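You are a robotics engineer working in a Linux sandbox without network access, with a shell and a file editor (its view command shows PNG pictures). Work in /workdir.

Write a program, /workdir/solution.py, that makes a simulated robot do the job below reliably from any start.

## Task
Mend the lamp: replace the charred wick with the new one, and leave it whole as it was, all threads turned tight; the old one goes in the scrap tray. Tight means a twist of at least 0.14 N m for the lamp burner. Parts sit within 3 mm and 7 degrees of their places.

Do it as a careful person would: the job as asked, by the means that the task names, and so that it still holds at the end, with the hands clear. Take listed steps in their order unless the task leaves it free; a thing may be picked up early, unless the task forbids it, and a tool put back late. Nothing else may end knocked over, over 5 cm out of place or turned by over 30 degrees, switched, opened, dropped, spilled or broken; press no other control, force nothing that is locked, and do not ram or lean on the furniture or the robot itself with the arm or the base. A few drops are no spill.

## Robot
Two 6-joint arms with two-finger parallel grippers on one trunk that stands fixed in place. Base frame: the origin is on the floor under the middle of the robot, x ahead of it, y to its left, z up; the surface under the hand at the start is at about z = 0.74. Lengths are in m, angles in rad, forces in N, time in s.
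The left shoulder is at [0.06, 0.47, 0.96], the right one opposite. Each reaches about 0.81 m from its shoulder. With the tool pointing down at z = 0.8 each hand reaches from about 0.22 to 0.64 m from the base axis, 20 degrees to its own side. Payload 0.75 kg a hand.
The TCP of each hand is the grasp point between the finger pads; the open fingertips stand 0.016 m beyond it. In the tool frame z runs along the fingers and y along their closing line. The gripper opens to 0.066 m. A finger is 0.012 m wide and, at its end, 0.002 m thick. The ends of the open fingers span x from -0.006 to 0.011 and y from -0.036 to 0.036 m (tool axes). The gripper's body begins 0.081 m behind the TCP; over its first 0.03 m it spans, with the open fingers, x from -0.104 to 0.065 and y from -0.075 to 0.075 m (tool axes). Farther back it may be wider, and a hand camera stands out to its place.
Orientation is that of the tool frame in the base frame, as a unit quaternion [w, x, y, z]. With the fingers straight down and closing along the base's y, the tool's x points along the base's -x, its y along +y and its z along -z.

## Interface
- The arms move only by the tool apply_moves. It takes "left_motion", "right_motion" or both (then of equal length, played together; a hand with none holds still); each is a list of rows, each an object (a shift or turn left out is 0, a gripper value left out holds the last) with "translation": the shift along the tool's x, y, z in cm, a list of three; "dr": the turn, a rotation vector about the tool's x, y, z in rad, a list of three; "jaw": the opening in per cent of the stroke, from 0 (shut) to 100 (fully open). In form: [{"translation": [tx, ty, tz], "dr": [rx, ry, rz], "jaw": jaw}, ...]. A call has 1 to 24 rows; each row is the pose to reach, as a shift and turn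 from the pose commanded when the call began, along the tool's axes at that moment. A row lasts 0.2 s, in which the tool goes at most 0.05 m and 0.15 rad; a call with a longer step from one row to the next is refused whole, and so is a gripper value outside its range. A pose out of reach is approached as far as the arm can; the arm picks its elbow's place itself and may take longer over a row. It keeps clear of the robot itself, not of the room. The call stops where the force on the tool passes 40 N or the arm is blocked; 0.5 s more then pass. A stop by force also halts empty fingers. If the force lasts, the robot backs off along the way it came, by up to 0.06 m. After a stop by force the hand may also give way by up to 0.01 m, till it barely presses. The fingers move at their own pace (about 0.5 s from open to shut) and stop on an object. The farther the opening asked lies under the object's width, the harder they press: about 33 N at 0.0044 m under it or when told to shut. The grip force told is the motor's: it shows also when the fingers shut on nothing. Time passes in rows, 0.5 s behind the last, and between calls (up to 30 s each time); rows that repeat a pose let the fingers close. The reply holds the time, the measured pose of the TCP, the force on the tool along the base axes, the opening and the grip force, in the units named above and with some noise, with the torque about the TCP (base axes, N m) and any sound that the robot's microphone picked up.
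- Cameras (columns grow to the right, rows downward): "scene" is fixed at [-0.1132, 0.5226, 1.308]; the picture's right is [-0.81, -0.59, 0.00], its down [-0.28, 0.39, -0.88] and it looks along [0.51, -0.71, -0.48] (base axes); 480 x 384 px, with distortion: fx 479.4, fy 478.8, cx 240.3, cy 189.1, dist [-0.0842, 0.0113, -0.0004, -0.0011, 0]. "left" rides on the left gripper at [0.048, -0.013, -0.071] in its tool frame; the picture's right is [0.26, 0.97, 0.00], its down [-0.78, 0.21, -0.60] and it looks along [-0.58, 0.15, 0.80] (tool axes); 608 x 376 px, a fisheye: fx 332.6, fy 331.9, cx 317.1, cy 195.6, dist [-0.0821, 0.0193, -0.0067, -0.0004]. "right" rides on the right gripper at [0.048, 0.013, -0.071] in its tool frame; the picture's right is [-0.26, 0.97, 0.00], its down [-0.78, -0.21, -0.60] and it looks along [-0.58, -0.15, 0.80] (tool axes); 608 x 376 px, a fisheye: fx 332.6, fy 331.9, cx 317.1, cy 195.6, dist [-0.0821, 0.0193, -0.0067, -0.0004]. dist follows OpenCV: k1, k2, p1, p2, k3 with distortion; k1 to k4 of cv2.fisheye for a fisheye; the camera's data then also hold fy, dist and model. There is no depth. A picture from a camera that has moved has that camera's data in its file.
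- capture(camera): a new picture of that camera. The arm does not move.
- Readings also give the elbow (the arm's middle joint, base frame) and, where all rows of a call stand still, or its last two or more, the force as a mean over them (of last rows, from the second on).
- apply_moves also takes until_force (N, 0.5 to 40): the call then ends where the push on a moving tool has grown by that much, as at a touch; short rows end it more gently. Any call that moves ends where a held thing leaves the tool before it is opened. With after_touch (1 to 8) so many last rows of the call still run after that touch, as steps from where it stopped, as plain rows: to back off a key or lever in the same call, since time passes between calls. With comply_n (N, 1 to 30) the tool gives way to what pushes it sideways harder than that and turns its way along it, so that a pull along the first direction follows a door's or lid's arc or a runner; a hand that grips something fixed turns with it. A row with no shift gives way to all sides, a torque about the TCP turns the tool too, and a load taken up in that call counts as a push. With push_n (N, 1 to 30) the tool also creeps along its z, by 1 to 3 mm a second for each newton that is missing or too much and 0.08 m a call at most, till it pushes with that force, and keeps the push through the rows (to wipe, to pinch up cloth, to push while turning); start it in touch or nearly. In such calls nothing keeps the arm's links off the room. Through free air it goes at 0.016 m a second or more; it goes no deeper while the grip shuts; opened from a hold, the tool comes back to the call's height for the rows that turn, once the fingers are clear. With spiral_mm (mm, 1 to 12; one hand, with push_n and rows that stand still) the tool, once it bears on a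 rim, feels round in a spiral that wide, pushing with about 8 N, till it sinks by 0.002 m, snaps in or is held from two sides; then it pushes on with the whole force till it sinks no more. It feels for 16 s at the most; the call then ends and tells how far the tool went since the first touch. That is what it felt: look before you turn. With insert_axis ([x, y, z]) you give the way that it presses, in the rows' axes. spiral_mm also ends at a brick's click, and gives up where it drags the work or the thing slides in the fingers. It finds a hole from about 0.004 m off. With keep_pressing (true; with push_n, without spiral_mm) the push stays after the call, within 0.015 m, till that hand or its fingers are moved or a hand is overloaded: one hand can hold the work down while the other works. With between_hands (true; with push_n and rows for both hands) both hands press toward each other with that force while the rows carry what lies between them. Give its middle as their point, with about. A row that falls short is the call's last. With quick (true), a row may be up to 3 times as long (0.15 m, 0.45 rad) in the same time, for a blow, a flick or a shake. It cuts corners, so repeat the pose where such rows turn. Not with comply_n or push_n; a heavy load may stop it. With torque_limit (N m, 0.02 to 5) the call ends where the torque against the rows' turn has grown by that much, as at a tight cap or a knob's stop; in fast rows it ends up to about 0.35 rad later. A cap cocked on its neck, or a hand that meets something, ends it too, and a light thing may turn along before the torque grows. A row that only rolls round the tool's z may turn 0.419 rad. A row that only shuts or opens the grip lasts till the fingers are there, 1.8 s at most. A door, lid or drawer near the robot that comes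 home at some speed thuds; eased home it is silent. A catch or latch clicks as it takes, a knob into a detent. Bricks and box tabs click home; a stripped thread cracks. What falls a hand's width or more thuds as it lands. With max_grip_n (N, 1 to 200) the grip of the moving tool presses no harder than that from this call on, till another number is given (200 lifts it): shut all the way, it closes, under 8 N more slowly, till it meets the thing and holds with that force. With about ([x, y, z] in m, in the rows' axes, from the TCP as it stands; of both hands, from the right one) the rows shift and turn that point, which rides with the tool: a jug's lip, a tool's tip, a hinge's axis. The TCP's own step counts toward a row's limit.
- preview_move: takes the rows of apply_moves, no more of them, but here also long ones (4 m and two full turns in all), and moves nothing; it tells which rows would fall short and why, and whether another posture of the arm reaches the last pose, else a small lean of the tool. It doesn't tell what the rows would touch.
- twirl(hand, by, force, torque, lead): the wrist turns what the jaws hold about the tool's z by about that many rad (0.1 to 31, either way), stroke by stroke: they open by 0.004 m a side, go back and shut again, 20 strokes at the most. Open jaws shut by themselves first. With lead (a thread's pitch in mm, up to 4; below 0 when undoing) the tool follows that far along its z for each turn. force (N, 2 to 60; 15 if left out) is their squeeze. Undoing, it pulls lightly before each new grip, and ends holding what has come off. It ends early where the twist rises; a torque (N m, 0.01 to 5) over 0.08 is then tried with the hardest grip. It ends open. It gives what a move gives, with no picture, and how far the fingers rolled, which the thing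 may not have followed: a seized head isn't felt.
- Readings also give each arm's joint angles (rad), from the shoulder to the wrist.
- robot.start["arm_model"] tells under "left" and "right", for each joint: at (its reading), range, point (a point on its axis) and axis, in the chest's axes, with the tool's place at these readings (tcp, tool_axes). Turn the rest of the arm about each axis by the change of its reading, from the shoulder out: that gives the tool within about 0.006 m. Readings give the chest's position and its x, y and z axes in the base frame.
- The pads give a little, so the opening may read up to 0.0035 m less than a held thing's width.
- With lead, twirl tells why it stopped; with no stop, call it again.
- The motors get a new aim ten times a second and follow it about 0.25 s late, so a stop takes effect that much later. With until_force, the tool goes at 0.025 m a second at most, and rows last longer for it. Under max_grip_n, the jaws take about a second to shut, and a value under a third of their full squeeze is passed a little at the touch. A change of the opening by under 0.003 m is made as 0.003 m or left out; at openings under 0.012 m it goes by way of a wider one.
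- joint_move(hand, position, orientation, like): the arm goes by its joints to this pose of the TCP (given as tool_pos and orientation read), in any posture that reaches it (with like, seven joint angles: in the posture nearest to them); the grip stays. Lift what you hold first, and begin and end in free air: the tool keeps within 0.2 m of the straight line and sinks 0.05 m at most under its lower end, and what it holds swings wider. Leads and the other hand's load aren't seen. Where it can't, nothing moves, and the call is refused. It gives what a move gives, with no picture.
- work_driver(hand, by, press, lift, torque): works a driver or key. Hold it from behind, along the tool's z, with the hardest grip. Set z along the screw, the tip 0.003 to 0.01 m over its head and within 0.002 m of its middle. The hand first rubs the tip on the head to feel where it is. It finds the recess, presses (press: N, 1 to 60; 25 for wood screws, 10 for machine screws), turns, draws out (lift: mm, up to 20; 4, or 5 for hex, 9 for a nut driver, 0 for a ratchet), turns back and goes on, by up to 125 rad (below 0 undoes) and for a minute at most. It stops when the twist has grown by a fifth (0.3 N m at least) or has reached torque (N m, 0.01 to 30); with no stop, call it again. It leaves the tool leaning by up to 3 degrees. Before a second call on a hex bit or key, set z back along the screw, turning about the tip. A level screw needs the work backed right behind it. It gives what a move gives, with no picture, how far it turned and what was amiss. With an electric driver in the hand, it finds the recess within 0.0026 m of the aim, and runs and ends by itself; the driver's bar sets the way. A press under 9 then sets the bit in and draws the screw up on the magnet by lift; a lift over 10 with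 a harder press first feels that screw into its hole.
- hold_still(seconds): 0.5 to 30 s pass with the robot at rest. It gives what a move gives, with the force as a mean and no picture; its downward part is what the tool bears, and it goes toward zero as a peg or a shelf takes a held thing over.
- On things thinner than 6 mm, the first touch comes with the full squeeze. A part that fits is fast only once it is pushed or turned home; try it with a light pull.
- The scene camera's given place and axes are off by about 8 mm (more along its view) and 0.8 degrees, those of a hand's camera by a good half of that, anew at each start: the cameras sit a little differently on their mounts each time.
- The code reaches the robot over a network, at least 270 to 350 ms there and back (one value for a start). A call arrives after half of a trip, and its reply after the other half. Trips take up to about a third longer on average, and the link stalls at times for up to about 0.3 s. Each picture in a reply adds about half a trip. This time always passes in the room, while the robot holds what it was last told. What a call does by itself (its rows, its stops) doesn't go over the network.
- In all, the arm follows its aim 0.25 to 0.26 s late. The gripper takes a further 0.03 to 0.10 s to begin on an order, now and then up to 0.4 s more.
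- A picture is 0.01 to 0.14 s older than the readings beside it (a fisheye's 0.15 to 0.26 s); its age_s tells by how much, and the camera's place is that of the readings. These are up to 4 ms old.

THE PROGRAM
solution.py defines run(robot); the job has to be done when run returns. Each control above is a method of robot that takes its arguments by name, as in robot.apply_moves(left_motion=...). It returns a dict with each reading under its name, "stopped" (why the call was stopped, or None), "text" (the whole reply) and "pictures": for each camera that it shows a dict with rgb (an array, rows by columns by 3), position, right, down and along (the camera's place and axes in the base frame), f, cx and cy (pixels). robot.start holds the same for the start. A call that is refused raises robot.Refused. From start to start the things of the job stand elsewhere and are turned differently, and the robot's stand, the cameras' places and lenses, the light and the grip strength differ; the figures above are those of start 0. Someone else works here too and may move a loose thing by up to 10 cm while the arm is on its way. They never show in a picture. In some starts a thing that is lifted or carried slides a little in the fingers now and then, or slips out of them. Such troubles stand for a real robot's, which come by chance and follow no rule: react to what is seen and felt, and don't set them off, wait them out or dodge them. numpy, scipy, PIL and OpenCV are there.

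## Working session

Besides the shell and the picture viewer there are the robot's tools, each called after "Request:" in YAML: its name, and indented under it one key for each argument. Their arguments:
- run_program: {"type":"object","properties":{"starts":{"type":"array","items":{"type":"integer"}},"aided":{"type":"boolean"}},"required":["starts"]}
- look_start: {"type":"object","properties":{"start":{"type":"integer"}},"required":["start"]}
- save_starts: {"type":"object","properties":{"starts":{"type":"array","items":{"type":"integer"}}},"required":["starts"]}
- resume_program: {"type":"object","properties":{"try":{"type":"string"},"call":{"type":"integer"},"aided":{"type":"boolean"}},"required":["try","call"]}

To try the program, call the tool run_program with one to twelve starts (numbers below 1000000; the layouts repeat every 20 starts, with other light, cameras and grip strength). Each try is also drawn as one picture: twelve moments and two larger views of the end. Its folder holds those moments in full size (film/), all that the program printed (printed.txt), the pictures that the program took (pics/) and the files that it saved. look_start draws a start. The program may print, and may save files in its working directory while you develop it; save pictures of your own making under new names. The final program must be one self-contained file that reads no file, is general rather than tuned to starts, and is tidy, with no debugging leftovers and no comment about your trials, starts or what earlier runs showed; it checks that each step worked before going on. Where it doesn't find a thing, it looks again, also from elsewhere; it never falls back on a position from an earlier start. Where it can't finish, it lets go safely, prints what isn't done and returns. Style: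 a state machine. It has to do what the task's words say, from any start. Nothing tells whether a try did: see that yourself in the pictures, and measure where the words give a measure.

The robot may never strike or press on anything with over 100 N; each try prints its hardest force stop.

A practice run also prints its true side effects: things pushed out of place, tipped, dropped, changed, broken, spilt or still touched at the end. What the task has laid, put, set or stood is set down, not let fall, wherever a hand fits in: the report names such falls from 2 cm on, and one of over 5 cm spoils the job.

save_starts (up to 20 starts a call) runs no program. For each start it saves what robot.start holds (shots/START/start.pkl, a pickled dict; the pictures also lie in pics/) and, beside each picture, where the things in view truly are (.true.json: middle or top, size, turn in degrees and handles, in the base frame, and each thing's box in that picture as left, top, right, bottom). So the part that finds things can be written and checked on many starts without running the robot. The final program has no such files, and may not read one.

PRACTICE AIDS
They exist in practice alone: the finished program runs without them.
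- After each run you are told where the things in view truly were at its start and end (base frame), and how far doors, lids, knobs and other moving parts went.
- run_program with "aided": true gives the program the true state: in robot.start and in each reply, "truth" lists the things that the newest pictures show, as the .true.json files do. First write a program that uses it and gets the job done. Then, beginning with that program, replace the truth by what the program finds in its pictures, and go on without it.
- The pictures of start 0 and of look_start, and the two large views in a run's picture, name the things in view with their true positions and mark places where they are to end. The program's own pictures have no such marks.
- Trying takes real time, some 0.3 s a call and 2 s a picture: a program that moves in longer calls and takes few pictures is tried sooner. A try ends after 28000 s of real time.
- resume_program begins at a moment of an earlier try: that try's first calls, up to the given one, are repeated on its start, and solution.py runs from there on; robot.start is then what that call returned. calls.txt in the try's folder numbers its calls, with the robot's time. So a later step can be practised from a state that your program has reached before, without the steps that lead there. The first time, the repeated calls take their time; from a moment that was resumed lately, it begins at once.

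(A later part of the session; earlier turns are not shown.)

```bash
cd /workdir && cat src/c_view.py src/d_spot.py
```

```text
# ---------------------------------------------------------------- pictures

# A finger in mm in the tool frame, y counted from its pad: three edges to calibrate on (each
# with its number of points and the side on which the finger lies), and two hulls that hold it.
FINGER_EDGES = [((7.77, -0.07, 16), (-2.02, -0.07, 16), np.linspace(0.2, 0.8, 8), 1),
                ((-2.02, -0.07, 16), (-22.2, 5.56, -40), np.linspace(0.04, 1, 36), 1),
                ((7.77, 2.11, 16), (15.04, 17.67, -20), np.linspace(0.04, 1, 30), -1)]
FINGER_HULLS = [
    [(7.8, 0, 16), (-2, 0, 16), (7.8, 2.2, 16), (-2, 2.2, 16), (-22.2, 5.6, -40), (15, 17.7, -20),
     (19, 26, -40), (19, 3, -40), (-22, 26, -40)],
    [(x, y, z) for x, z in ((14, -25), (26, -38), (30, -50), (-28, -55), (-22, -40))
     for y in (3, 30)]]


def on_finger(points_mm, width, side):
    return (np.array(points_mm) / 1000 + [0, width / 2, 0]) * [1, side, 1]


def sample(image, pixels):
    """The image's values at pixels, an array of shape (rows, columns, 2)."""
    return cv2.remap(image, pixels.astype(np.float32), None, cv2.INTER_LINEAR,
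                     borderMode=cv2.BORDER_REPLICATE)


def best_peak(offsets, strength, weight):
    """For each row of strength, where its local peak of most weight lies, and its index."""
    peaks = np.zeros(strength.shape, bool)
    peaks[:, 1:-1] = (strength[:, 1:-1] >= strength[:, :-2]) & (strength[:, 1:-1] > strength[:, 2:])
    rows = np.arange(len(strength))
    i = np.clip(np.argmax(np.where(peaks, weight, -1), 1), 1, len(offsets) - 2)
    a, b, c = (strength[rows, i + k] for k in (-1, 0, 1))
    fraction = np.clip(0.5 * (a - c) / np.minimum(a - 2 * b + c, -1e-6), -1, 1)
    return offsets[i] + 0.5 * fraction, (rows, i), peaks[rows, i]


class View:
    """A hand camera's picture. Points and rays are in the tool frame."""

    def __init__(self, picture, mount, width):
        self.image = np.asarray(picture['rgb'], np.float32)
        self.mount, self.width = mount, width
        self.focal = np.array([picture['f'], picture['fy']])
        self.centre = np.array([picture['cx'], picture['cy']])
        self.lens = np.r_[np.array(picture['dist'])[::-1], 1]
        self.usable = np.zeros(self.image.shape[:2], np.uint8)
        cv2.circle(self.usable, tuple(int(c) for c in self.centre), int(0.94 * picture['f']), 1, -1)
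        self.usable[:3], self.usable[-3:], self.usable[:, :3], self.usable[:, -3:] = 0, 0, 0, 0
        for side in (-1, 1):
            for hull in FINGER_HULLS:
                corners = on_finger(hull, width, side)
                share = np.linspace(0, 1, 8)[:, None, None, None]
                self.hide((share * corners + (1 - share) * corners[:, None]).reshape(-1, 3))

    def hide(self, points):
        """Leave out the part of the picture that the points span."""
        hull = cv2.convexHull(np.round(self.project(points)).astype(np.int32))
        cv2.fillConvexPoly(self.usable, hull, 0)
        cv2.polylines(self.usable, [hull], True, 0, 7)

    def hide_shape(self, shape, T):
        for band in shape.bands():
            self.hide(mapped(T, band))

    def shows(self, pixels):
        limit = np.array(self.usable.shape[::-1]) - 1
        ij = np.clip(np.round(pixels).astype(int), 0, limit)
        return self.usable[ij[..., 1], ij[..., 0]] > 0

    def bent(self, angle):
        return angle * np.polyval(self.lens, angle * angle)

    def project(self, points):
        p = mapped(inv(self.mount), points)
        r = np.hypot(p[..., 0], p[..., 1]) + 1e-12
        scale = self.bent(np.minimum(np.arctan2(r, p[..., 2]), 1.4)) / r
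        return p[..., :2] * scale[..., None] * self.focal + self.centre

    def rays(self, pixels):
        m = (pixels - self.centre) / self.focal
        r = np.linalg.norm(m, axis=-1, keepdims=True) + 1e-12
        angles = np.linspace(0, 1.3, 300)
        angle = np.interp(r, self.bent(angles), angles)
        return np.concatenate([m * np.sin(angle) / r, np.cos(angle)], -1) @ self.mount[:3, :3].T

    def project_edges(self, points, tangents):
        """Pixels and normals in the picture of points on edges."""
        pixels = self.project(points)
        return pixels, unit(self.project(points + 1e-4 * tangents) - pixels)[:, ::-1] * [1, -1]

    def edge_motion(self, points, normals, pivot):
        """How edge points move across their edges as they are nudged about pivot."""
        pixels = self.project(points)
        push = np.stack([((self.project(points + 1e-6 * e) - pixels) * normals).sum(1) / 1e-6
                         for e in np.eye(3)], 1)
        return np.hstack([push, np.cross(points - pivot, push)])

    def across(self, pixels, normals, reach):
        """Offsets along the normals, and the colours a pixel before and behind each."""
        offsets = np.arange(-reach - 1, reach + 1.01, 0.5)
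        line = pixels[:, None] + offsets[:, None] * normals[:, None]
        aside = 1.2 * normals[:, None, ::-1] * [-1, 1]
        colours = sum(sample(self.image, line + k * aside) for k in (-1, 0, 1)) / 3
        return offsets[2:-2], colours[:, :-4], colours[:, 4:]


def calibrate_mount(picture, mount, width):
    """The camera's true pose on the hand, from where it sees the edges of the fingers."""
    points, tangents = [], []
    for side in (-1, 1):
        for a, b, shares, sense in FINGER_EDGES:
            a, b = on_finger([a, b], width, side)
            points += list(a + shares[:, None] * (b - a))
            tangents += [-side * sense * unit(b - a)] * len(shares)
    points, tangents = np.array(points), np.array(tangents)
    view = View(picture, mount, width)
    dark = ((view.image.max(-1) < 110) & (np.ptp(view.image, axis=-1) < 25)).astype(np.float32)
    normals = view.project_edges(points, tangents)[1]
    rng, shift = np.random.default_rng(0), np.zeros(3)
    for spread, blur in ((0.005, 3), (0.0015, 1.5), (0.0005, 1)):
        soft, step = cv2.GaussianBlur(dark, (0, 0), blur), 1.5 * blur * normals
        shifts = shift + spread * rng.normal(size=(3000, 3))
        pixels = view.project(points - shifts[:, None])
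        shift = shifts[(sample(soft, pixels - step) - sample(soft, pixels + step)).sum(1).argmax()]
    change, prior = np.r_[shift, 0, 0, 0], np.diag(np.repeat([0.004, 0.005], 3) ** -2)
    for reach, spread in ((8, 4), (5, 3), (4, 2), (3, 2), (3, 2)):
        view.mount = nudged(mount, change)
        pixels, normals = view.project_edges(points, tangents)
        offsets, inner, outer = view.across(pixels, normals, reach)
        strength = (np.linalg.norm(outer - inner, axis=-1) * (inner.max(-1) < 130)
                    * (outer.sum(-1) > inner.sum(-1) - 10))
        miss, at, found = best_peak(offsets, strength, np.minimum(strength, 60)
                                    * np.exp(-0.5 * (offsets / spread) ** 2))
        weight = 4 * found * (strength[at] > 20) / (1 + (4 * miss / spread) ** 2)
        motion = -view.edge_motion(points, normals, view.mount[:3, 3])
        change += np.linalg.solve(motion.T * weight @ motion + prior,
                                  motion.T @ (weight * miss) - prior @ change)
    return nudged(mount, change)


# ---------------------------------------------------------------- measuring by edges

Fit = namedtuple('Fit', 'pose information support points')


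def log_colour(colours):
    logs = np.log(colours + 15.0)
    return logs - 0.75 * logs.mean(-1, keepdims=True)


def expected_edges(view, shape, T):
    """Pixels, normals, colour steps and motion of the edges that shape shows at pose T."""
    eye = mapped(inv(T), view.mount[:3, 3])
    step = 3 * np.linalg.norm(eye - shape.height / 2 * UP) / view.focal[0]
    points, tangents = shape.outline(eye, step)
    points = mapped(T, points)
    pixels, normals = view.project_edges(points, tangents @ T[:3, :3].T)
    seen = view.shows(pixels)
    points, pixels, normals = points[seen], pixels[seen], normals[seen]
    before, behind = (shape.cast(eye, view.rays(pixels + k * normals) @ T[:3, :3])[1]
                      for k in (-1.2, 1.2))
    steps = log_colour(COLOURS[behind]) - log_colour(COLOURS[before])
    return pixels, normals, steps, view.edge_motion(points, normals, T[:3, 3])


def edge_evidence(view, pixels, normals, steps, reach):
    """Along each normal: offsets, contrast, and how well it suits the expected edge (0 to 1)."""
    offsets, a, b = view.across(pixels, normals, reach)
    contrast = np.linalg.norm(b - a, axis=-1)
    relative = contrast / ((a + b).mean(-1) / 2 + 40)
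    likeness = (unit(log_colour(b) - log_colour(a)) * unit(steps)[:, None]).sum(-1)
    likeness = np.where(steps.any(1)[:, None], np.clip(2 * likeness, 0, 1), 0.6)
    return offsets, contrast, likeness * relative ** 2 / (relative ** 2 + 0.04)


def measure(view, shape, guess, covariance):
    """Fit the shape's outline to the picture, starting at guess. Its support is 0 to 1."""
    rng, prior = np.random.default_rng(0), np.linalg.inv(covariance)
    change, unseen = np.zeros(6), Fit(guess, None, 0.0, 0)
    for scale in (1.0, 0.1):
        edges = expected_edges(view, shape, nudged(guess, change))
        if len(edges[0]) < 30:
            return unseen
        some = rng.permutation(len(edges[0]))[:400]
        pixels, normals, steps, motion = (e[some] for e in edges)
        search, best = scale * covariance, np.zeros(6)
        spread = np.sqrt((motion @ search * motion).sum(1).mean())
        offsets, _, evidence = edge_evidence(view, pixels, normals, steps,
                                             int(np.clip(3.5 * spread, 6, 50)))
        for count in [1500] + [600] * 6:
            spread = np.sqrt((motion @ search * motion).sum(1).mean())
            soft = gaussian_filter1d(evidence, max(1.0, 0.5 * spread), axis=1)
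            soft[:, [0, -1]] = 0
            tries = best + rng.normal(size=(count, 6)) @ np.linalg.cholesky(search).T
            at = np.clip(np.round(2 * (tries @ motion.T - offsets[0])), 0, len(offsets) - 1)
            score = (soft[np.arange(len(pixels)), at.astype(int)].mean(1)
                     - 0.002 * ((change + tries) @ prior * (change + tries)).sum(1))
            elite = tries[np.argsort(-score)[:25]]
            best, search = elite[:8].mean(0), 1.5 * np.cov(elite.T) + 0.1 * search
        change += best
    for spread in (2.0, 1.5, 1.0, 1.0):
        pixels, normals, steps, motion = expected_edges(view, shape, nudged(guess, change))
        if len(pixels) < 30:
            return unseen
        offsets, contrast, evidence = edge_evidence(view, pixels, normals, steps, 4)
        miss, at, found = best_peak(offsets, contrast,
                                    evidence * np.exp(-0.5 * (offsets / spread) ** 2))
        weight = found * evidence[at] / (1 + (2 * miss / spread) ** 2)
        information = motion.T * weight @ motion / 4
        change += np.linalg.solve(information + prior,
                                  motion.T @ (weight * miss) / 4 - prior @ change)
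    return Fit(nudged(guess, change), information, weight.mean(), len(weight))


# ---------------------------------------------------------------- spotting by colours

def grid(xs, ys):
    """Points at table height, as an array of shape (len(xs), len(ys), 3)."""
    return np.stack(np.meshgrid(xs, ys, [TABLE_Z], indexing='ij'), -1)[:, :, 0]


TILE = 0.05
TILES = grid(np.arange(0.175, 0.7, TILE), np.arange(-0.425, 0.5, TILE)).reshape(-1, 3)


def ramp(x, zero, one):
    return np.clip((x - zero) / (one - zero), 0, 1)


def likenesses(view):
    """For each material, how much each pixel looks like it. The blue table sets the balance."""
    r, g, b = np.moveaxis(view.image + 6, -1, 0)
    logs = np.log([r / g, b / g, (r + g + b) / 3])
    table = (logs[1] - logs[0] > 0.2) & (logs[2] > 4.25) & (view.usable > 0)
    balance = np.median(logs[:, table], 1) if table.sum() > 500 else np.array([-0.18, 0.14, 5.0])
    red, blue, light = logs - balance[:, None, None]
    table = ramp(red - blue, 0.24, 0.14) * ramp(np.abs(red + blue), 0.25, 0.15)
    grey = ramp(np.hypot(red - 0.22, blue + 0.2), 0.32, 0.18) * (1 - table)
    painted = [ramp(red, 0.4, 0.65) * ramp(blue, -0.65, -0.4),
               ramp(red, 0.1, -0.1) * ramp(blue, -0.2, -0.35)]
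    brass = ramp(red, 0.1, 0.25) * ramp(blue, -0.27, -0.45)
    maps = np.array([table * ramp(light, -1.2, -0.8), *painted,
                     np.maximum(brass, 0.6 * (1 - table - sum(painted))),       # it may glare
                     grey * ramp(light, -0.9, -0.3),
                     ramp(red, 0.05, 0.2) * ramp(red, 0.8, 0.6) * ramp(light, -0.4, -0.8),
                     grey * ramp(light, -0.5, -0.1),
                     grey])
    return np.where(view.usable > 0, maps, 0.25)


def pattern(shape, eye):
    """Points that the shape shows to eye and a fringe of table round it, with their materials
    and the groups that they form: one for each material, and four for the fringe."""
    middle = shape.height / 2 * UP
    sight = middle - eye
    across = unit(np.cross(sight, [0.01, 0, 1]))
    half = 1.4 * np.hypot(shape.radius, shape.height / 2)
    u, v = np.mgrid[-half:half:25j, -half:half:25j].reshape(2, -1, 1)
    rays = unit(sight + u * across + v * unit(np.cross(sight, across)))
    reach, materials = shape.cast(eye, rays)
    hit = np.isfinite(reach)
    near = cv2.dilate(hit.reshape(25, 25).astype(np.uint8), np.ones((5, 5), np.uint8)).ravel() > 0
    points = eye + rays * np.where(hit, reach, np.linalg.norm(sight))[:, None]
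    groups = np.where(hit, materials, -(u > 0)[:, 0].astype(int) - 2 * (v > 0)[:, 0])[near]
    return points[near], materials[near], groups[:, None] == np.unique(groups)


def spot(view, maps, tool, shape, stances):
    """The best few scores and poses at which shape suits the maps of the picture's colours.

    Each stance (a pose on the origin) is tried all over each tile of the table.
    """
    back, eye, found = inv(tool), mapped(tool, view.mount[:3, 3]), []
    count = 12 if shape.radius < 0.03 else 7
    offsets = TILE * ((np.arange(count) + 0.5) / count - 0.5)
    shifts = grid(offsets, offsets).reshape(-1, 3) * [1, 1, 0]
    for centre in TILES:
        ij = np.round(view.project(mapped(back, centre + shifts + shape.height / 2 * UP)))
        if np.linalg.norm(centre - eye) > 0.6 or not view.shows(ij).any():
            continue
        for stance in stances:
            T = pose(centre) @ stance
            points, materials, groups = pattern(shape, mapped(inv(T), eye))
            pixels = view.project(mapped(back, mapped(T, points) + shifts[:, None]))
            ij = np.clip(np.round(pixels).astype(int), 0, np.array(maps.shape[:0:-1]) - 1)
            suits = maps[materials, ij[..., 1], ij[..., 0]]
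            sizes = groups.sum(0)
            scores = np.exp(np.average(np.log(suits @ groups / sizes + 0.02), 1, np.sqrt(sizes)))
            found.append((scores.max(), pose(shifts[scores.argmax()]) @ T))
    return spread_out(found, shape)[:3]


def spread_out(entries, shape):
    """Entries of score and pose, best first, without those at the place of a better one."""
    kept = []
    for entry in sorted(entries, key=lambda entry: -entry[0]):
        if all(distance(middle_of(shape, entry[1]), middle_of(shape, other[1])) > 0.015
               for other in kept):
            kept.append(entry)
    return kept
```

```bash
cd /workdir && cat src/e_arm.py src/f_world.py
```

```text
# ---------------------------------------------------------------- the arms

JOINTS = [0, 1, 3, 4, 5, 6]         # the third entry of the readings is not a joint
ROLL = np.array([0, 0, 0, 0, 0, 1.0])
SWING = np.array([0.02, -0.015, -0.015, 0.025, 0, 0])   # run-up of joints that a descent leaves still
STROKE, FINGERTIP = 0.066, 0.016
WRIST_TO_TCP, EASY_REACH = 0.2, 0.585
MAX_TILT = 0.75                     # at which the hand's body still clears the table
BODY = [(x, y, z) for x in np.linspace(-0.104, 0.065, 8) for y in np.linspace(-0.075, 0.075, 7)
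        for z in (-0.081, -0.111)]


class Halted(Trouble):
    """A move ended early."""


class Arm:
    """One arm. q holds its joint readings, and q + error are the true angles.

    Friction keeps each joint behind its command, so the command leads the goal by a bias and,
    in the direction of motion, a dead band; both are learnt from the moves in free air.
    """

    def __init__(self, robot, name):
        start, model = robot.start, robot.start['arm_model'][name]
        chest = pose(start['chest position'], true_axes(start['chest axes']))
        self.robot, self.name = robot, name
        self.zero, self.limits = np.array(model['at'])[JOINTS], np.array(model['range'])[JOINTS]
        self.pivots = mapped(chest, np.array(model['point'])[JOINTS])
        self.axes = unit(np.array(model['axis'])[JOINTS]) @ chest[:3, :3].T
        self.zero_tool = chest @ pose(model['tcp'], true_axes(model['tool_axes']))
        self.shoulder = self.pivots[1]
        self.error, self.bias = np.zeros(6), np.zeros(6)
        self.band = np.array([0.0035, 0.011, 0.009, 0.003, 0.003, 0.005])
        self.note(start)
        self.goal, self.command = self.q, self.q
        picture = start['pictures'][name]
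        axes = true_axes([picture[key] for key in ('right', 'down', 'along')])
        mount = inv(self.tool) @ pose(picture['position'], axes)
        self.mount = calibrate_mount(picture, mount, self.width)
        self.side = np.sign(self.shoulder[1])
        self.load, self.hold = None, None       # the thing held, and its pose in the tool frame

    # kinematics

    def forward(self, q):
        """The tool's pose and Jacobian at joint angles q."""
        T, axes, pivots = np.eye(4), [], []
        for axis, pivot, angle in zip(self.axes, self.pivots, q - self.zero):
            axes.append(T[:3, :3] @ axis)
            pivots.append(mapped(T, pivot))
            turn = rot(axis * angle)
            T = T @ pose(pivot - turn @ pivot, turn)
        T = T @ self.zero_tool
        return T, np.hstack([np.cross(axes, T[:3, 3] - np.array(pivots)), axes]).T

    def solve(self, target, seed=None):
        """The readings at which the tool is truly at target."""
        q = (self.goal if seed is None else seed) + self.error
        for _ in range(60):
            T, jacobian = self.forward(q)
            miss = change_between(T, target)
            if np.abs(miss).max() < 1e-6:
                return q - self.error
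            step = np.linalg.lstsq(jacobian, miss, rcond=None)[0]
            q = np.clip(q + step * min(1, 0.2 / np.abs(step).max()), *self.limits.T)
        raise Trouble(f'the {self.name} hand cannot reach {np.round(target[:3, 3], 2)}')

    def reaches(self, target):
        """Whether the joints can go from pointing down to target, the wrist staying bent."""
        q = self.goal
        with suppress(Trouble):
            down = self.eased(self.pointing(target[:3, 3]))
            for T in [down] + self.way(down, target, 0.03)[::-4][::-1]:
                q = self.solve(T, q)
            return q[4] > 0.2 and np.abs(q - self.limits.T).min() > 0.06
        return False

    @property
    def tool(self):
        return self.forward(self.q + self.error)[0]

    @property
    def aim(self):
        return self.forward(self.goal + self.error)[0]

    @property
    def yaw(self):
        return self.side * self.goal[5]

    def outward(self, place):
        return unit((place - self.shoulder) * [1, 1, 0])

    def stretch(self, T):
        """How far the wrist would be beyond easy reach with the tool at T."""
        return np.linalg.norm(mapped(T, -WRIST_TO_TCP * UP) - self.shoulder) - EASY_REACH

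    def pointing(self, place, pitch=0.0, yaw=0.0):
        """The tool at place, fingers down but for a pitch away from the shoulder."""
        out = rot(yaw * UP) @ self.outward(place)
        y, z = np.cross(UP, out), np.sin(pitch) * out - np.cos(pitch) * UP
        return pose(place, np.array([np.cross(y, z), y, z]).T)

    def eased(self, target):
        """The target, pitched away from the shoulder as far as easy reach calls for."""
        axis = np.cross(self.outward(target[:3, 3]), UP)
        for pitch in np.arange(0, 1.0, 0.02):
            T = nudged(target, np.r_[0, 0, 0, pitch * axis])
            if self.stretch(T) < 0:
                break
        return T

    def pitch_for(self, *places):
        return max(np.pi - lean(self.eased(self.pointing(place))) for place in places)

    def bearing(self, place, yaw=0.0):
        """The tool's pose that has the load stand on place, as upright as the hand can hold it."""
        axes = self.pointing(place, 0, yaw)[:3, :3]
        turn = rotvec(turn_onto(axes @ self.hold[:3, 2], UP))
        T = pose(axes=rot(unit(turn) * min(np.linalg.norm(turn), MAX_TILT)) @ axes)
        return pose(place - np.r_[(T @ self.hold)[:2, 3], self.underside(T)]) @ T

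    def underside(self, T):
        """The height of the load's lowest point with the tool at T."""
        return self.load.shape.span(T @ self.hold)[0]

    def bulk(self, width):
        """Points all over the hand and its load, in the tool frame."""
        points = [BODY] + [on_finger(h, width, side) for h in FINGER_HULLS for side in (-1, 1)]
        if self.load:
            points += [mapped(self.hold, band[::3]) for band in self.load.shape.bands()]
        return np.vstack(points)

    @property
    def sag(self):
        """How far the tool is held up over its aim."""
        return self.tool[2, 3] - self.aim[2, 3]

    # readings

    def note(self, reply):
        place, quaternion, angles, force, torque, self.width = (
            reply[f'{self.name}_{key}'] for key in
            ('tool_pos', 'orientation', 'joint angles', 'force', 'torque', 'gripper_width'))
        q = np.array(angles)[JOINTS]
        T, jacobian = self.forward(q)
        axes = Rotation.from_quat(np.roll(quaternion, -1)).as_matrix()
        miss = change_between(T, pose(place, axes))
        weighted = jacobian.T / np.repeat([0.00012, 0.001], 3) ** 2
        self.q = q + np.linalg.solve(weighted @ jacobian + np.eye(6) / 0.0005 ** 2, weighted @ miss)
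        self.twist = T[:3, 2] @ torque
        self.lift = force[2]  #DBG

    def look(self, reply=None):
        reply = reply or self.robot.capture(camera=self.name)
        return View(reply['pictures'][self.name], self.mount, self.width)

    # motion

    def send(self, commands, **options):
        """Run through the joint commands, one a row. Returns why it was stopped, if it was."""
        for first in range(0, len(commands), 24):
            batch, back = commands[first:first + 24], inv(self.forward(self.command)[0])
            steps = [back @ self.forward(q)[0] for q in batch]
            rows = [{'translation': list(100 * T[:3, 3]), 'dr': list(rotvec(T[:3, :3]))}
                    for T in steps]
            stopped = self.play(rows, **options)
            if stopped:
                return stopped
            self.command = batch[-1]
        return None

    def play(self, rows, **options):
        reply = self.robot.apply_moves(**{self.name + '_motion': rows}, **options)
        self.note(reply)
        if reply['stopped']:
            trace('  stopped:', reply['stopped'])  #DBG
            self.goal, self.command = self.q, self.q
        elif 'out of reach' in reply['text']:
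            trace('  out of reach', reply['text'][-200:])  #DBG
            self.goal, self.command = self.q, self.q + self.command - self.goal
            return 'out of reach'
        return reply['stopped']

    def follow(self, goals, free=True):
        """Pass through joint goals; free tells that nothing is touched on the way."""
        lead, way, commands = self.command - self.goal, np.zeros(6), []
        for before, goal in zip([self.goal] + goals, goals):
            way = np.where(np.abs(goal - before) > 0.0015, np.sign(goal - before), way)
            commands.append(goal + np.where(way, self.bias + way * self.band, lead))
        stopped = self.send(commands)
        if stopped:
            raise Halted(stopped)
        self.goal = goals[-1]
        if free:
            short = np.clip(self.goal - self.q, -0.015, 0.015) * np.abs(way)
            self.bias += 0.45 * short
            self.band += 0.12 * short * way

    def way(self, A, B, step):
        """Poses in a straight line from A to B, on which the wrist never rolls through its stop."""
        a, b = (rotvec(self.pointing(T[:3, 3])[:3, :3].T @ T[:3, :3]) for T in (A, B))
        line = (B - A)[:3, 3]
        length = np.linalg.norm(line)
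        count = int(max(length / step, (np.linalg.norm(b - a) + length / 0.27) / 0.11)) + 1
        return [self.pointing(A[:3, 3] + share * line) @ pose(axes=rot(a + share * (b - a)))
                for share in np.arange(1, count + 1) / count]

    def move(self, *targets, step=0.03, free=True):
        goals = [self.goal]
        for A, B in zip((self.aim,) + targets, targets):
            for T in self.way(A, B, step):
                goals.append(self.solve(T, goals[-1]))
        self.follow(goals[1:], free)

    def shift(self, height, step=0.009, free=False):
        self.move(raised(self.aim, height), step=step, free=free)

    def unload(self):
        """Stop pressing down, without drawing the hand up."""
        lead = self.command - self.goal
        goal = self.solve(raised(self.aim, max(0, self.sag) + 0.002))
        if not self.send([goal + lead]):
            self.goal = goal

    def relax(self):
        """Take the lead out of the command, so that the hand stays put when it is jolted."""
        self.goal = self.q
        self.send([self.goal + self.bias])

    def run_up(self, target):
        """The pose from which settle comes down on target."""
        q = self.solve(raised(target, 0.024))
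        still = np.abs(q - self.solve(target, q)) < 0.01
        return self.forward(q + still * SWING + self.error)[0]

    def settle(self, target, tolerance, point=(0, 0, 0)):
        """Come down on target, always by the same way, till point (tool frame) is in its place."""
        point = np.array(point, float)
        for attempt in range(10):
            self.move(self.run_up(target))
            self.move(raised(target, 0.008), target, step=0.009)
            miss = mapped(self.tool, point) - mapped(target, point)
            trace('  settle', miss * 1e3)  #DBG
            if np.linalg.norm(miss * [1, 1, 0.3]) < tolerance * (1 + 0.1 * attempt):
                return

    def roll(self, turn, pace=0.4, **options):
        """Roll the tool, anticlockwise from above. Returns why it was stopped, if it was."""
        count = int(abs(turn) / pace) + 1
        rows = [{'dr': [0, 0, -turn * min(i / count, 1)]} for i in range(1, count + 3)]
        stopped = self.play(rows, **options)
        if not stopped:
            change = self.side * turn * ROLL
            self.goal, self.command = self.goal + change, self.command + change
        return stopped

    def jaws(self, width, force=200):
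        self.play([{'jaw': 100 * width / STROKE}], max_grip_n=force)


class Calibration:
    """Works out the joints' zero errors, and where things stand, from all that has been seen."""
    PRIOR = np.diag(np.array([0.026, 0.017, 0.02, 0.06, 0.03, 0.035] * 2) ** -2)

    def __init__(self, arms):
        self.arms, self.sightings, self.places = arms, [], []

    def add(self, arm, fit, thing):
        """Take in a sighting of a thing that stands upright, and bring its pose up to date."""
        covariance = np.linalg.inv(fit.information + np.diag(np.repeat([0.02, 0.3], 3) ** -2))
        while True:
            fresh = thing.mark is None
            if fresh:
                thing.mark = len(self.places)
                self.places.append((arm.tool @ fit.pose)[:3, 3])
                self.places[-1][2] = thing.pose[2, 3]
            self.sightings.append((arm, arm.q, fit.pose, covariance, thing.mark))
            if self.adjust(arm) < 16 or fresh:
                break
            self.sightings.pop()
            thing.mark = None
        thing.pose = pose(self.places[thing.mark], thing.pose[:3, :3])

    def adjust(self, now):
        """Least squares that favour sightings from near the present pose; the last one's misfit."""
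        here = now.tool
        for _ in range(3):
            size = 12 + 2 * len(self.places)
            normal, right = 1e-3 * np.eye(size), np.zeros(size)
            normal[:12, :12] = self.PRIOR
            right[:12] = -self.PRIOR @ np.concatenate([arm.error for arm in self.arms])
            for arm, q, seen, covariance, mark in self.sightings:
                T, jacobian = arm.forward(q + arm.error)
                place, axis = (T @ seen)[:3, 3], (T @ seen)[:3, 2]
                miss = np.r_[self.places[mark] - place, np.cross(axis, UP)[:2]]
                slope, first = np.zeros((5, size)), 6 * self.arms.index(arm)
                swing = np.cross(jacobian[3:].T, place - T[:3, 3]).T
                slope[:3, first:first + 6] = jacobian[:3] + swing
                slope[3:, first:first + 6] = jacobian[3:5]
                slope[:2, 12 + 2 * mark:14 + 2 * mark] = -np.eye(2)
                turn = np.kron(np.eye(2), T[:3, :3])[:5]
                away = np.linalg.norm(T[:3, 3] - here[:3, 3]) + 0.05 * np.linalg.norm(T - here)
                slack = 1 + 20 * min(away, 0.15)
                weight = np.linalg.inv(turn @ covariance @ turn.T
                                       + np.diag(slack * np.repeat([0.0004, 0.003], [3, 2])) ** 2)
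                misfit = miss @ weight @ miss
                weight /= np.sqrt(1 + misfit / 8)
                normal += slope.T @ weight @ slope
                right += slope.T @ weight @ miss
            step = np.linalg.solve(normal, right)
            for arm, change in zip(self.arms, step[:12].reshape(2, 6)):
                arm.error = arm.error + change
            for place, change in zip(self.places, step[12:].reshape(-1, 2)):
                place[:2] += change
        return misfit


# ---------------------------------------------------------------- what is on the table

CELL = 0.005
CELLS = grid(np.arange(0.1, 0.75, CELL), np.arange(-0.5, 0.5, CELL))
PLATFORM_X, PLATFORM_Z = 0.175, 0.82        # the front upper edge of the robot's own trunk
SEAT_GAP, SEAT_TILT = 0.003, np.radians(7)  # how closely a part has to sit in its place


def fit_near(arm, view, shape, T, shift, tilt=0.0):
    """Measure the shape near pose T; it may be off by about shift, spun, and tilted by tilt."""
    covariance = (doubt((T - arm.tool)[:3, 3], [shift, shift, min(shift, 0.004)], 4 * shift)
                  + doubt(0 * UP, 0, [tilt, tilt, 25 * shift]))
    turn = np.kron(np.eye(2), arm.tool[:3, :3])
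    return measure(view, shape, inv(arm.tool) @ T, turn.T @ covariance @ turn)


class Thing:
    """The tray, or parts that sit on each other. Its pose is None while it is held or lost."""

    def __init__(self, parts):
        self.pose = self.mark = self.last_seen = None
        self.fallen = False                 # it does not stand upright on the table or the tray
        self.become(parts)

    def become(self, parts, undone=0.0):
        self.parts, self.name, self.undone = parts, parts[0], undone
        self.shape = Tray() if self.name == 'tray' else Round(parts, undone)

    @property
    def place(self):
        return self.pose[:3, 3]

    @property
    def middle(self):
        return middle_of(self.shape, self.pose)

    @property
    def top(self):
        """How far it stands out over the table."""
        return self.shape.span(self.pose)[1] - TABLE_Z if self.fallen else self.shape.height

    def height_near(self, points, margin):
        """How high it may stand within margin of each point."""
        if self.pose is None:
            return self.top
        if self.fallen:
            reach = np.hypot(self.shape.radius, self.shape.height / 2)
            return self.top * (distance(points, self.middle) < reach + margin)
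        radii, heights = self.shape.section.T
        return (heights * (distance(points, self.place)[..., None] < radii + margin)).max(-1)

    def seat_of(self, name, over=0.0):
        """The middle of a part's underside, or the point so far along the axis from there."""
        return mapped(self.pose, (self.shape.seats[name] + over) * UP)

    def forget(self):
        if self.pose is not None:
            self.last_seen = self.place
        self.pose, self.mark, self.fallen = None, None, False


class World:
    """Where the things stand and where the table is bare, as far as the pictures have shown."""

    def __init__(self, arms):
        self.arms, self.calibration = arms, Calibration(arms)
        self.glimpses, self.room = [], None
        self.lamp = Thing(['foot', 'old wick', 'burner', 'chimney', 'shade'])
        self.tray = Thing(['tray'])
        self.things = [self.lamp, Thing(['new wick']), self.tray]

    def host(self, name):
        return next((thing for thing in self.things if name in thing.parts), None)

    def standing(self, but=None):
        return [thing for thing in self.things if thing.pose is not None and thing is not but]

    def lost(self):
        loads = [arm.load for arm in self.arms]
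        return [thing for thing in self.things if thing.pose is None and thing not in loads]

    def scrapped(self, thing):
        """Whether thing is the old wick, and lies in the tray."""
        if not thing or thing.name != 'old wick' or thing.pose is None or self.tray.pose is None:
            return False
        return bool(np.all(np.abs(mapped(inv(self.tray.pose), thing.middle)[:2]) < Tray.half))

    def split(self, name):
        """Make a part of the lamp, with what sits on it, a thing of its own."""
        at = self.lamp.parts.index(name)
        self.things.append(Thing(self.lamp.parts[at:]))
        self.lamp.become(self.lamp.parts[:at])
        self.things[-1].last_seen, self.lamp.mark = self.lamp.place, None
        return self.things[-1]

    def join(self, thing):
        self.things.remove(thing)
        self.lamp.become(self.lamp.parts + thing.parts, THREAD * (thing.name == 'burner'))

    # seeing

    def note_table(self, arm, view):
        self.glimpses.append((arm, arm.q, view, likenesses(view)[TABLE] > 0.5))
        self.map_room()

    def see(self, arm, view, thing, shift):
        """Measure the thing about where it is thought to be. False if it is not there."""
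        fit = fit_near(arm, view, thing.shape, thing.pose, shift)
        return self.accept(arm, fit, thing)

    def accept(self, arm, fit, thing):
        if fit.support < thing.shape.sure:
            trace('  not seen', thing.name, fit.support)  #DBG
            return False
        old = thing.place.copy()  #DBG
        if thing.fallen:
            thing.pose = arm.tool @ fit.pose
        else:
            thing.pose = spun(thing.pose, change_between(thing.pose, arm.tool @ fit.pose)[5])
            self.calibration.add(arm, fit, thing)
        trace('  seen', arm.name[0], thing.name, fit.support, fit.points, 'moved', (thing.place - old)[:2] * 1e3, 'res', ((arm.tool @ fit.pose)[:3, 3] - thing.place) * 1e3, np.degrees((arm.tool @ fit.pose)[:2, 2]), 'err', (thing.place - true_at(thing.name))[:2] * 1e3, 'mark', thing.mark)  #DBG
        return True

    def matches(self, arm, view, thing, toppled):
        """Merit, pose and fit at the places where the picture may show the thing, best first.

        With toppled, it may have fallen over, into the tray or next to another thing.
        """
        shape, found = thing.shape, []
        maps = self.maps_for_fallen(arm, view, thing) if toppled else likenesses(view)
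        for stances in shape.stances(toppled):
            for score, T in spot(view, maps, arm.tool, shape, stances):
                if score > 0.35:
                    fit = fit_near(arm, view, shape, T, 0.005, 0.04)
                    found.append((score + fit.support - 1.5 * shape.sure, T, fit))
                    trace('  spotted', thing.name, round(np.degrees(lean(T))), score, fit.support, T[:2, 3] * 1e3, true_at(thing.name)[:2] * 1e3) if found[-1][0] > 0.35 else 0  #DBG
        return spread_out([entry for entry in found if entry[2].support > 0.7 * shape.sure], shape)

    def maps_for_fallen(self, arm, view, thing):
        """The picture's colours without the other things, and with the tray's floor as table."""
        back, in_tray = inv(arm.tool), np.zeros_like(view.usable)
        for other in self.standing(thing):
            if other is self.tray:
                rim = view.project(mapped(back @ other.pose, other.shape.outline(None, CELL)[0]))
                cv2.fillConvexPoly(in_tray, cv2.convexHull(rim.astype(np.int32)), 1)
            else:
                view.hide_shape(other.shape, back @ other.pose)
        maps = likenesses(view)
        floor = maps[STEEL] * in_tray * view.usable
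        maps *= 1 - floor
        maps[TABLE] += floor
        return maps

    def find(self, arm, view, thing, toppled=False):
        """Search the whole picture for the thing; whether it is there."""
        for merit, T, fit in self.matches(arm, view, thing, toppled)[:1]:
            if merit > 0.55 and fit.support > thing.shape.sure:
                thing.pose, thing.fallen = T, lean(T) > 0.1
                thing.pose = raised(T, Tray.floor * self.scrapped(thing))
                return self.accept(arm, fit, thing)
        return False

    def find_on_lamp(self, arm, view, thing):
        """Whether a part that has slipped has come to rest in its seat, or over it."""
        shape = Round(thing.parts, among=self.lamp.parts)
        seats = [self.lamp.seat_of(thing.name, LEAD * THREAD * (thing.name == 'burner') + over)
                 for over in (0, 0.01, 0.02, 0.03)]
        fit = max([fit_near(arm, view, shape, pose(seat), 0.003, 0.08) for seat in seats],
                  key=lambda fit: fit.support)
        T = arm.tool @ fit.pose
        trace('  on lamp', thing.name, fit.support, (T[:3, 3] - seats[0]) * 1e3, np.degrees(lean(T)), true_all())  #DBG
        if fit.support > shape.sure:
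            thing.pose, thing.fallen = T, True
            if np.linalg.norm(thing.place - seats[0]) < SEAT_GAP and lean(T) < SEAT_TILT:
                self.join(thing)
        return fit.support > shape.sure

    def seated(self, arm, view, name):
        """Whether the picture shows the part in its place, as measured from the parts below."""
        lamp, at = self.lamp, self.lamp.parts.index(name)
        below, above = lamp.parts[:at], lamp.parts[at:]
        base = fit_near(arm, view, Round(below, lamp.undone, above), lamp.pose, 0.002)
        seat = base.pose @ pose(lamp.shape.seats[name] * UP)
        part = measure(view, Round(above, among=below), seat, doubt(0 * UP, 0.002, 0.04))
        offset = inv(seat) @ part.pose
        trace('  seating', name, part.support, base.support, offset[:3, 3] * 1e3, np.degrees(lean(offset)), true_all())  #DBG
        return (part.support > Round.sure - 0.05 and lean(offset) < SEAT_TILT
                and np.linalg.norm(offset[:3, 3]) < SEAT_GAP)

    # room

    def map_room(self):
        """For each cell, how far it lies within the bare table; below zero outside of it."""
        bare = np.zeros(CELLS.shape[:2], np.uint8)
        for arm, q, view, table in self.glimpses:
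            tool = arm.forward(q + arm.error)[0]
            i, j = np.moveaxis(np.round(view.project(mapped(inv(tool), CELLS))).astype(int), -1, 0)
            near = np.linalg.norm(CELLS - tool[:3, 3], axis=-1) < 0.5
            bare |= near & table[np.clip(j, 0, len(table) - 1), np.clip(i, 0, table.shape[1] - 1)]
        bare = cv2.medianBlur(bare, 3)
        inside, outside = (cv2.distanceTransform(m, cv2.DIST_L2, 5) for m in (bare, 1 - bare))
        self.room = CELL * (inside - outside)

    def clutter(self, points):
        """How high other things, such as a propped-up leaflet, may reach at the points."""
        cells = np.clip((points - CELLS[0, 0])[..., :2] / CELL, 0, np.array(self.room.shape) - 1)
        room = self.room[tuple(np.moveaxis(cells.astype(int), -1, 0))]
        return TABLE_Z + np.minimum(-1.5 * room, 0.22)

    def free_spot(self, thing, reaches):
        """A bare place for thing, near the lamp but clear of all; reaches holds (arm, range)."""
        room, radius = self.room, thing.shape.radius
        openness = cv2.GaussianBlur((room > 0).astype(float), (0, 0), 0.07 / CELL)
        cost = (distance(CELLS, self.lamp.place) + 5 * np.maximum(0, radius + 0.03 - room)
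                + 5 * np.maximum(0, 0.27 - CELLS[..., 0]) - 0.4 * openness)
        barred = (room < radius / 2 + 0.015) | (CELLS[..., 0] < 0.24)
        for other in self.standing(thing):
            gap = distance(CELLS, other.place) - radius - other.shape.radius
            tall = max(thing.shape.height, other.shape.height) > 0.1 and other is not self.lamp
            cost += 4 * np.maximum(0, (0.09 if tall else 0.045) - gap)
            barred |= gap < 0.015
        for arm, limit in reaches:
            cost += 3 * np.maximum(0, distance(CELLS, arm.shoulder) - 0.54)
            barred |= distance(CELLS, arm.shoulder) > limit
        barred.all() or save_room(room, cost, barred)  #DBG
        return None if barred.all() else CELLS[~barred][cost[~barred].argmin()]

    def headroom(self, arm, poses):
        """For each pose, how high the TCP has to be for hand and load to pass over everything."""
        bulk = arm.bulk(arm.width)
        points = np.array([mapped(T, bulk) - T[2, 3] * UP for T in poses])
        tops = np.where(points[..., 0] < PLATFORM_X + 0.015, PLATFORM_Z,
                        np.maximum(TABLE_Z + 0.02, self.clutter(points)))
        for thing in self.standing() + self.lost():
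            tops = np.maximum(tops, TABLE_Z + thing.height_near(points, 0.022))
        return (tops - points[..., 2]).max(1) + 0.015

    def roomiest(self, arm, poses, width, host=None, costs=0):
        """The index of the pose that best combines clearance, easy reach and a plain posture."""
        bulk = arm.bulk(width)

        def cost(T):
            points = mapped(T, bulk)
            body = points[:len(BODY)]
            gaps = [np.maximum(points[:, 0] - PLATFORM_X, points[:, 2] - PLATFORM_Z).min(),
                    body[:, 2].min() - TABLE_Z + 0.005]
            for thing in self.standing(host):
                radii, heights = thing.shape.section.T[..., None]
                gaps.append(np.maximum(distance(points, thing.place) - radii,
                                       points[:, 2] - TABLE_Z - heights).min())
            ahead = body[body[:, 0] > T[0, 3]]
            turn = rotvec(T[:3, :3] @ arm.pointing(T[:3, 3])[:3, :3].T)
            return (60 * np.maximum(0, 0.02 - np.array(gaps)).sum()
                    + 10 * (self.clutter(ahead) + 0.02 - ahead[:, 2]).max(initial=0)
                    + 100 * max(0, arm.stretch(raised(T, 0.05)))
                    + np.linalg.norm(turn * [1, 1, 0.5]))

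        order = np.argsort(costs + np.array([cost(T) for T in poses]))
        return next((i for i in order if arm.reaches(raised(poses[i], 0.05))), order[0])
```

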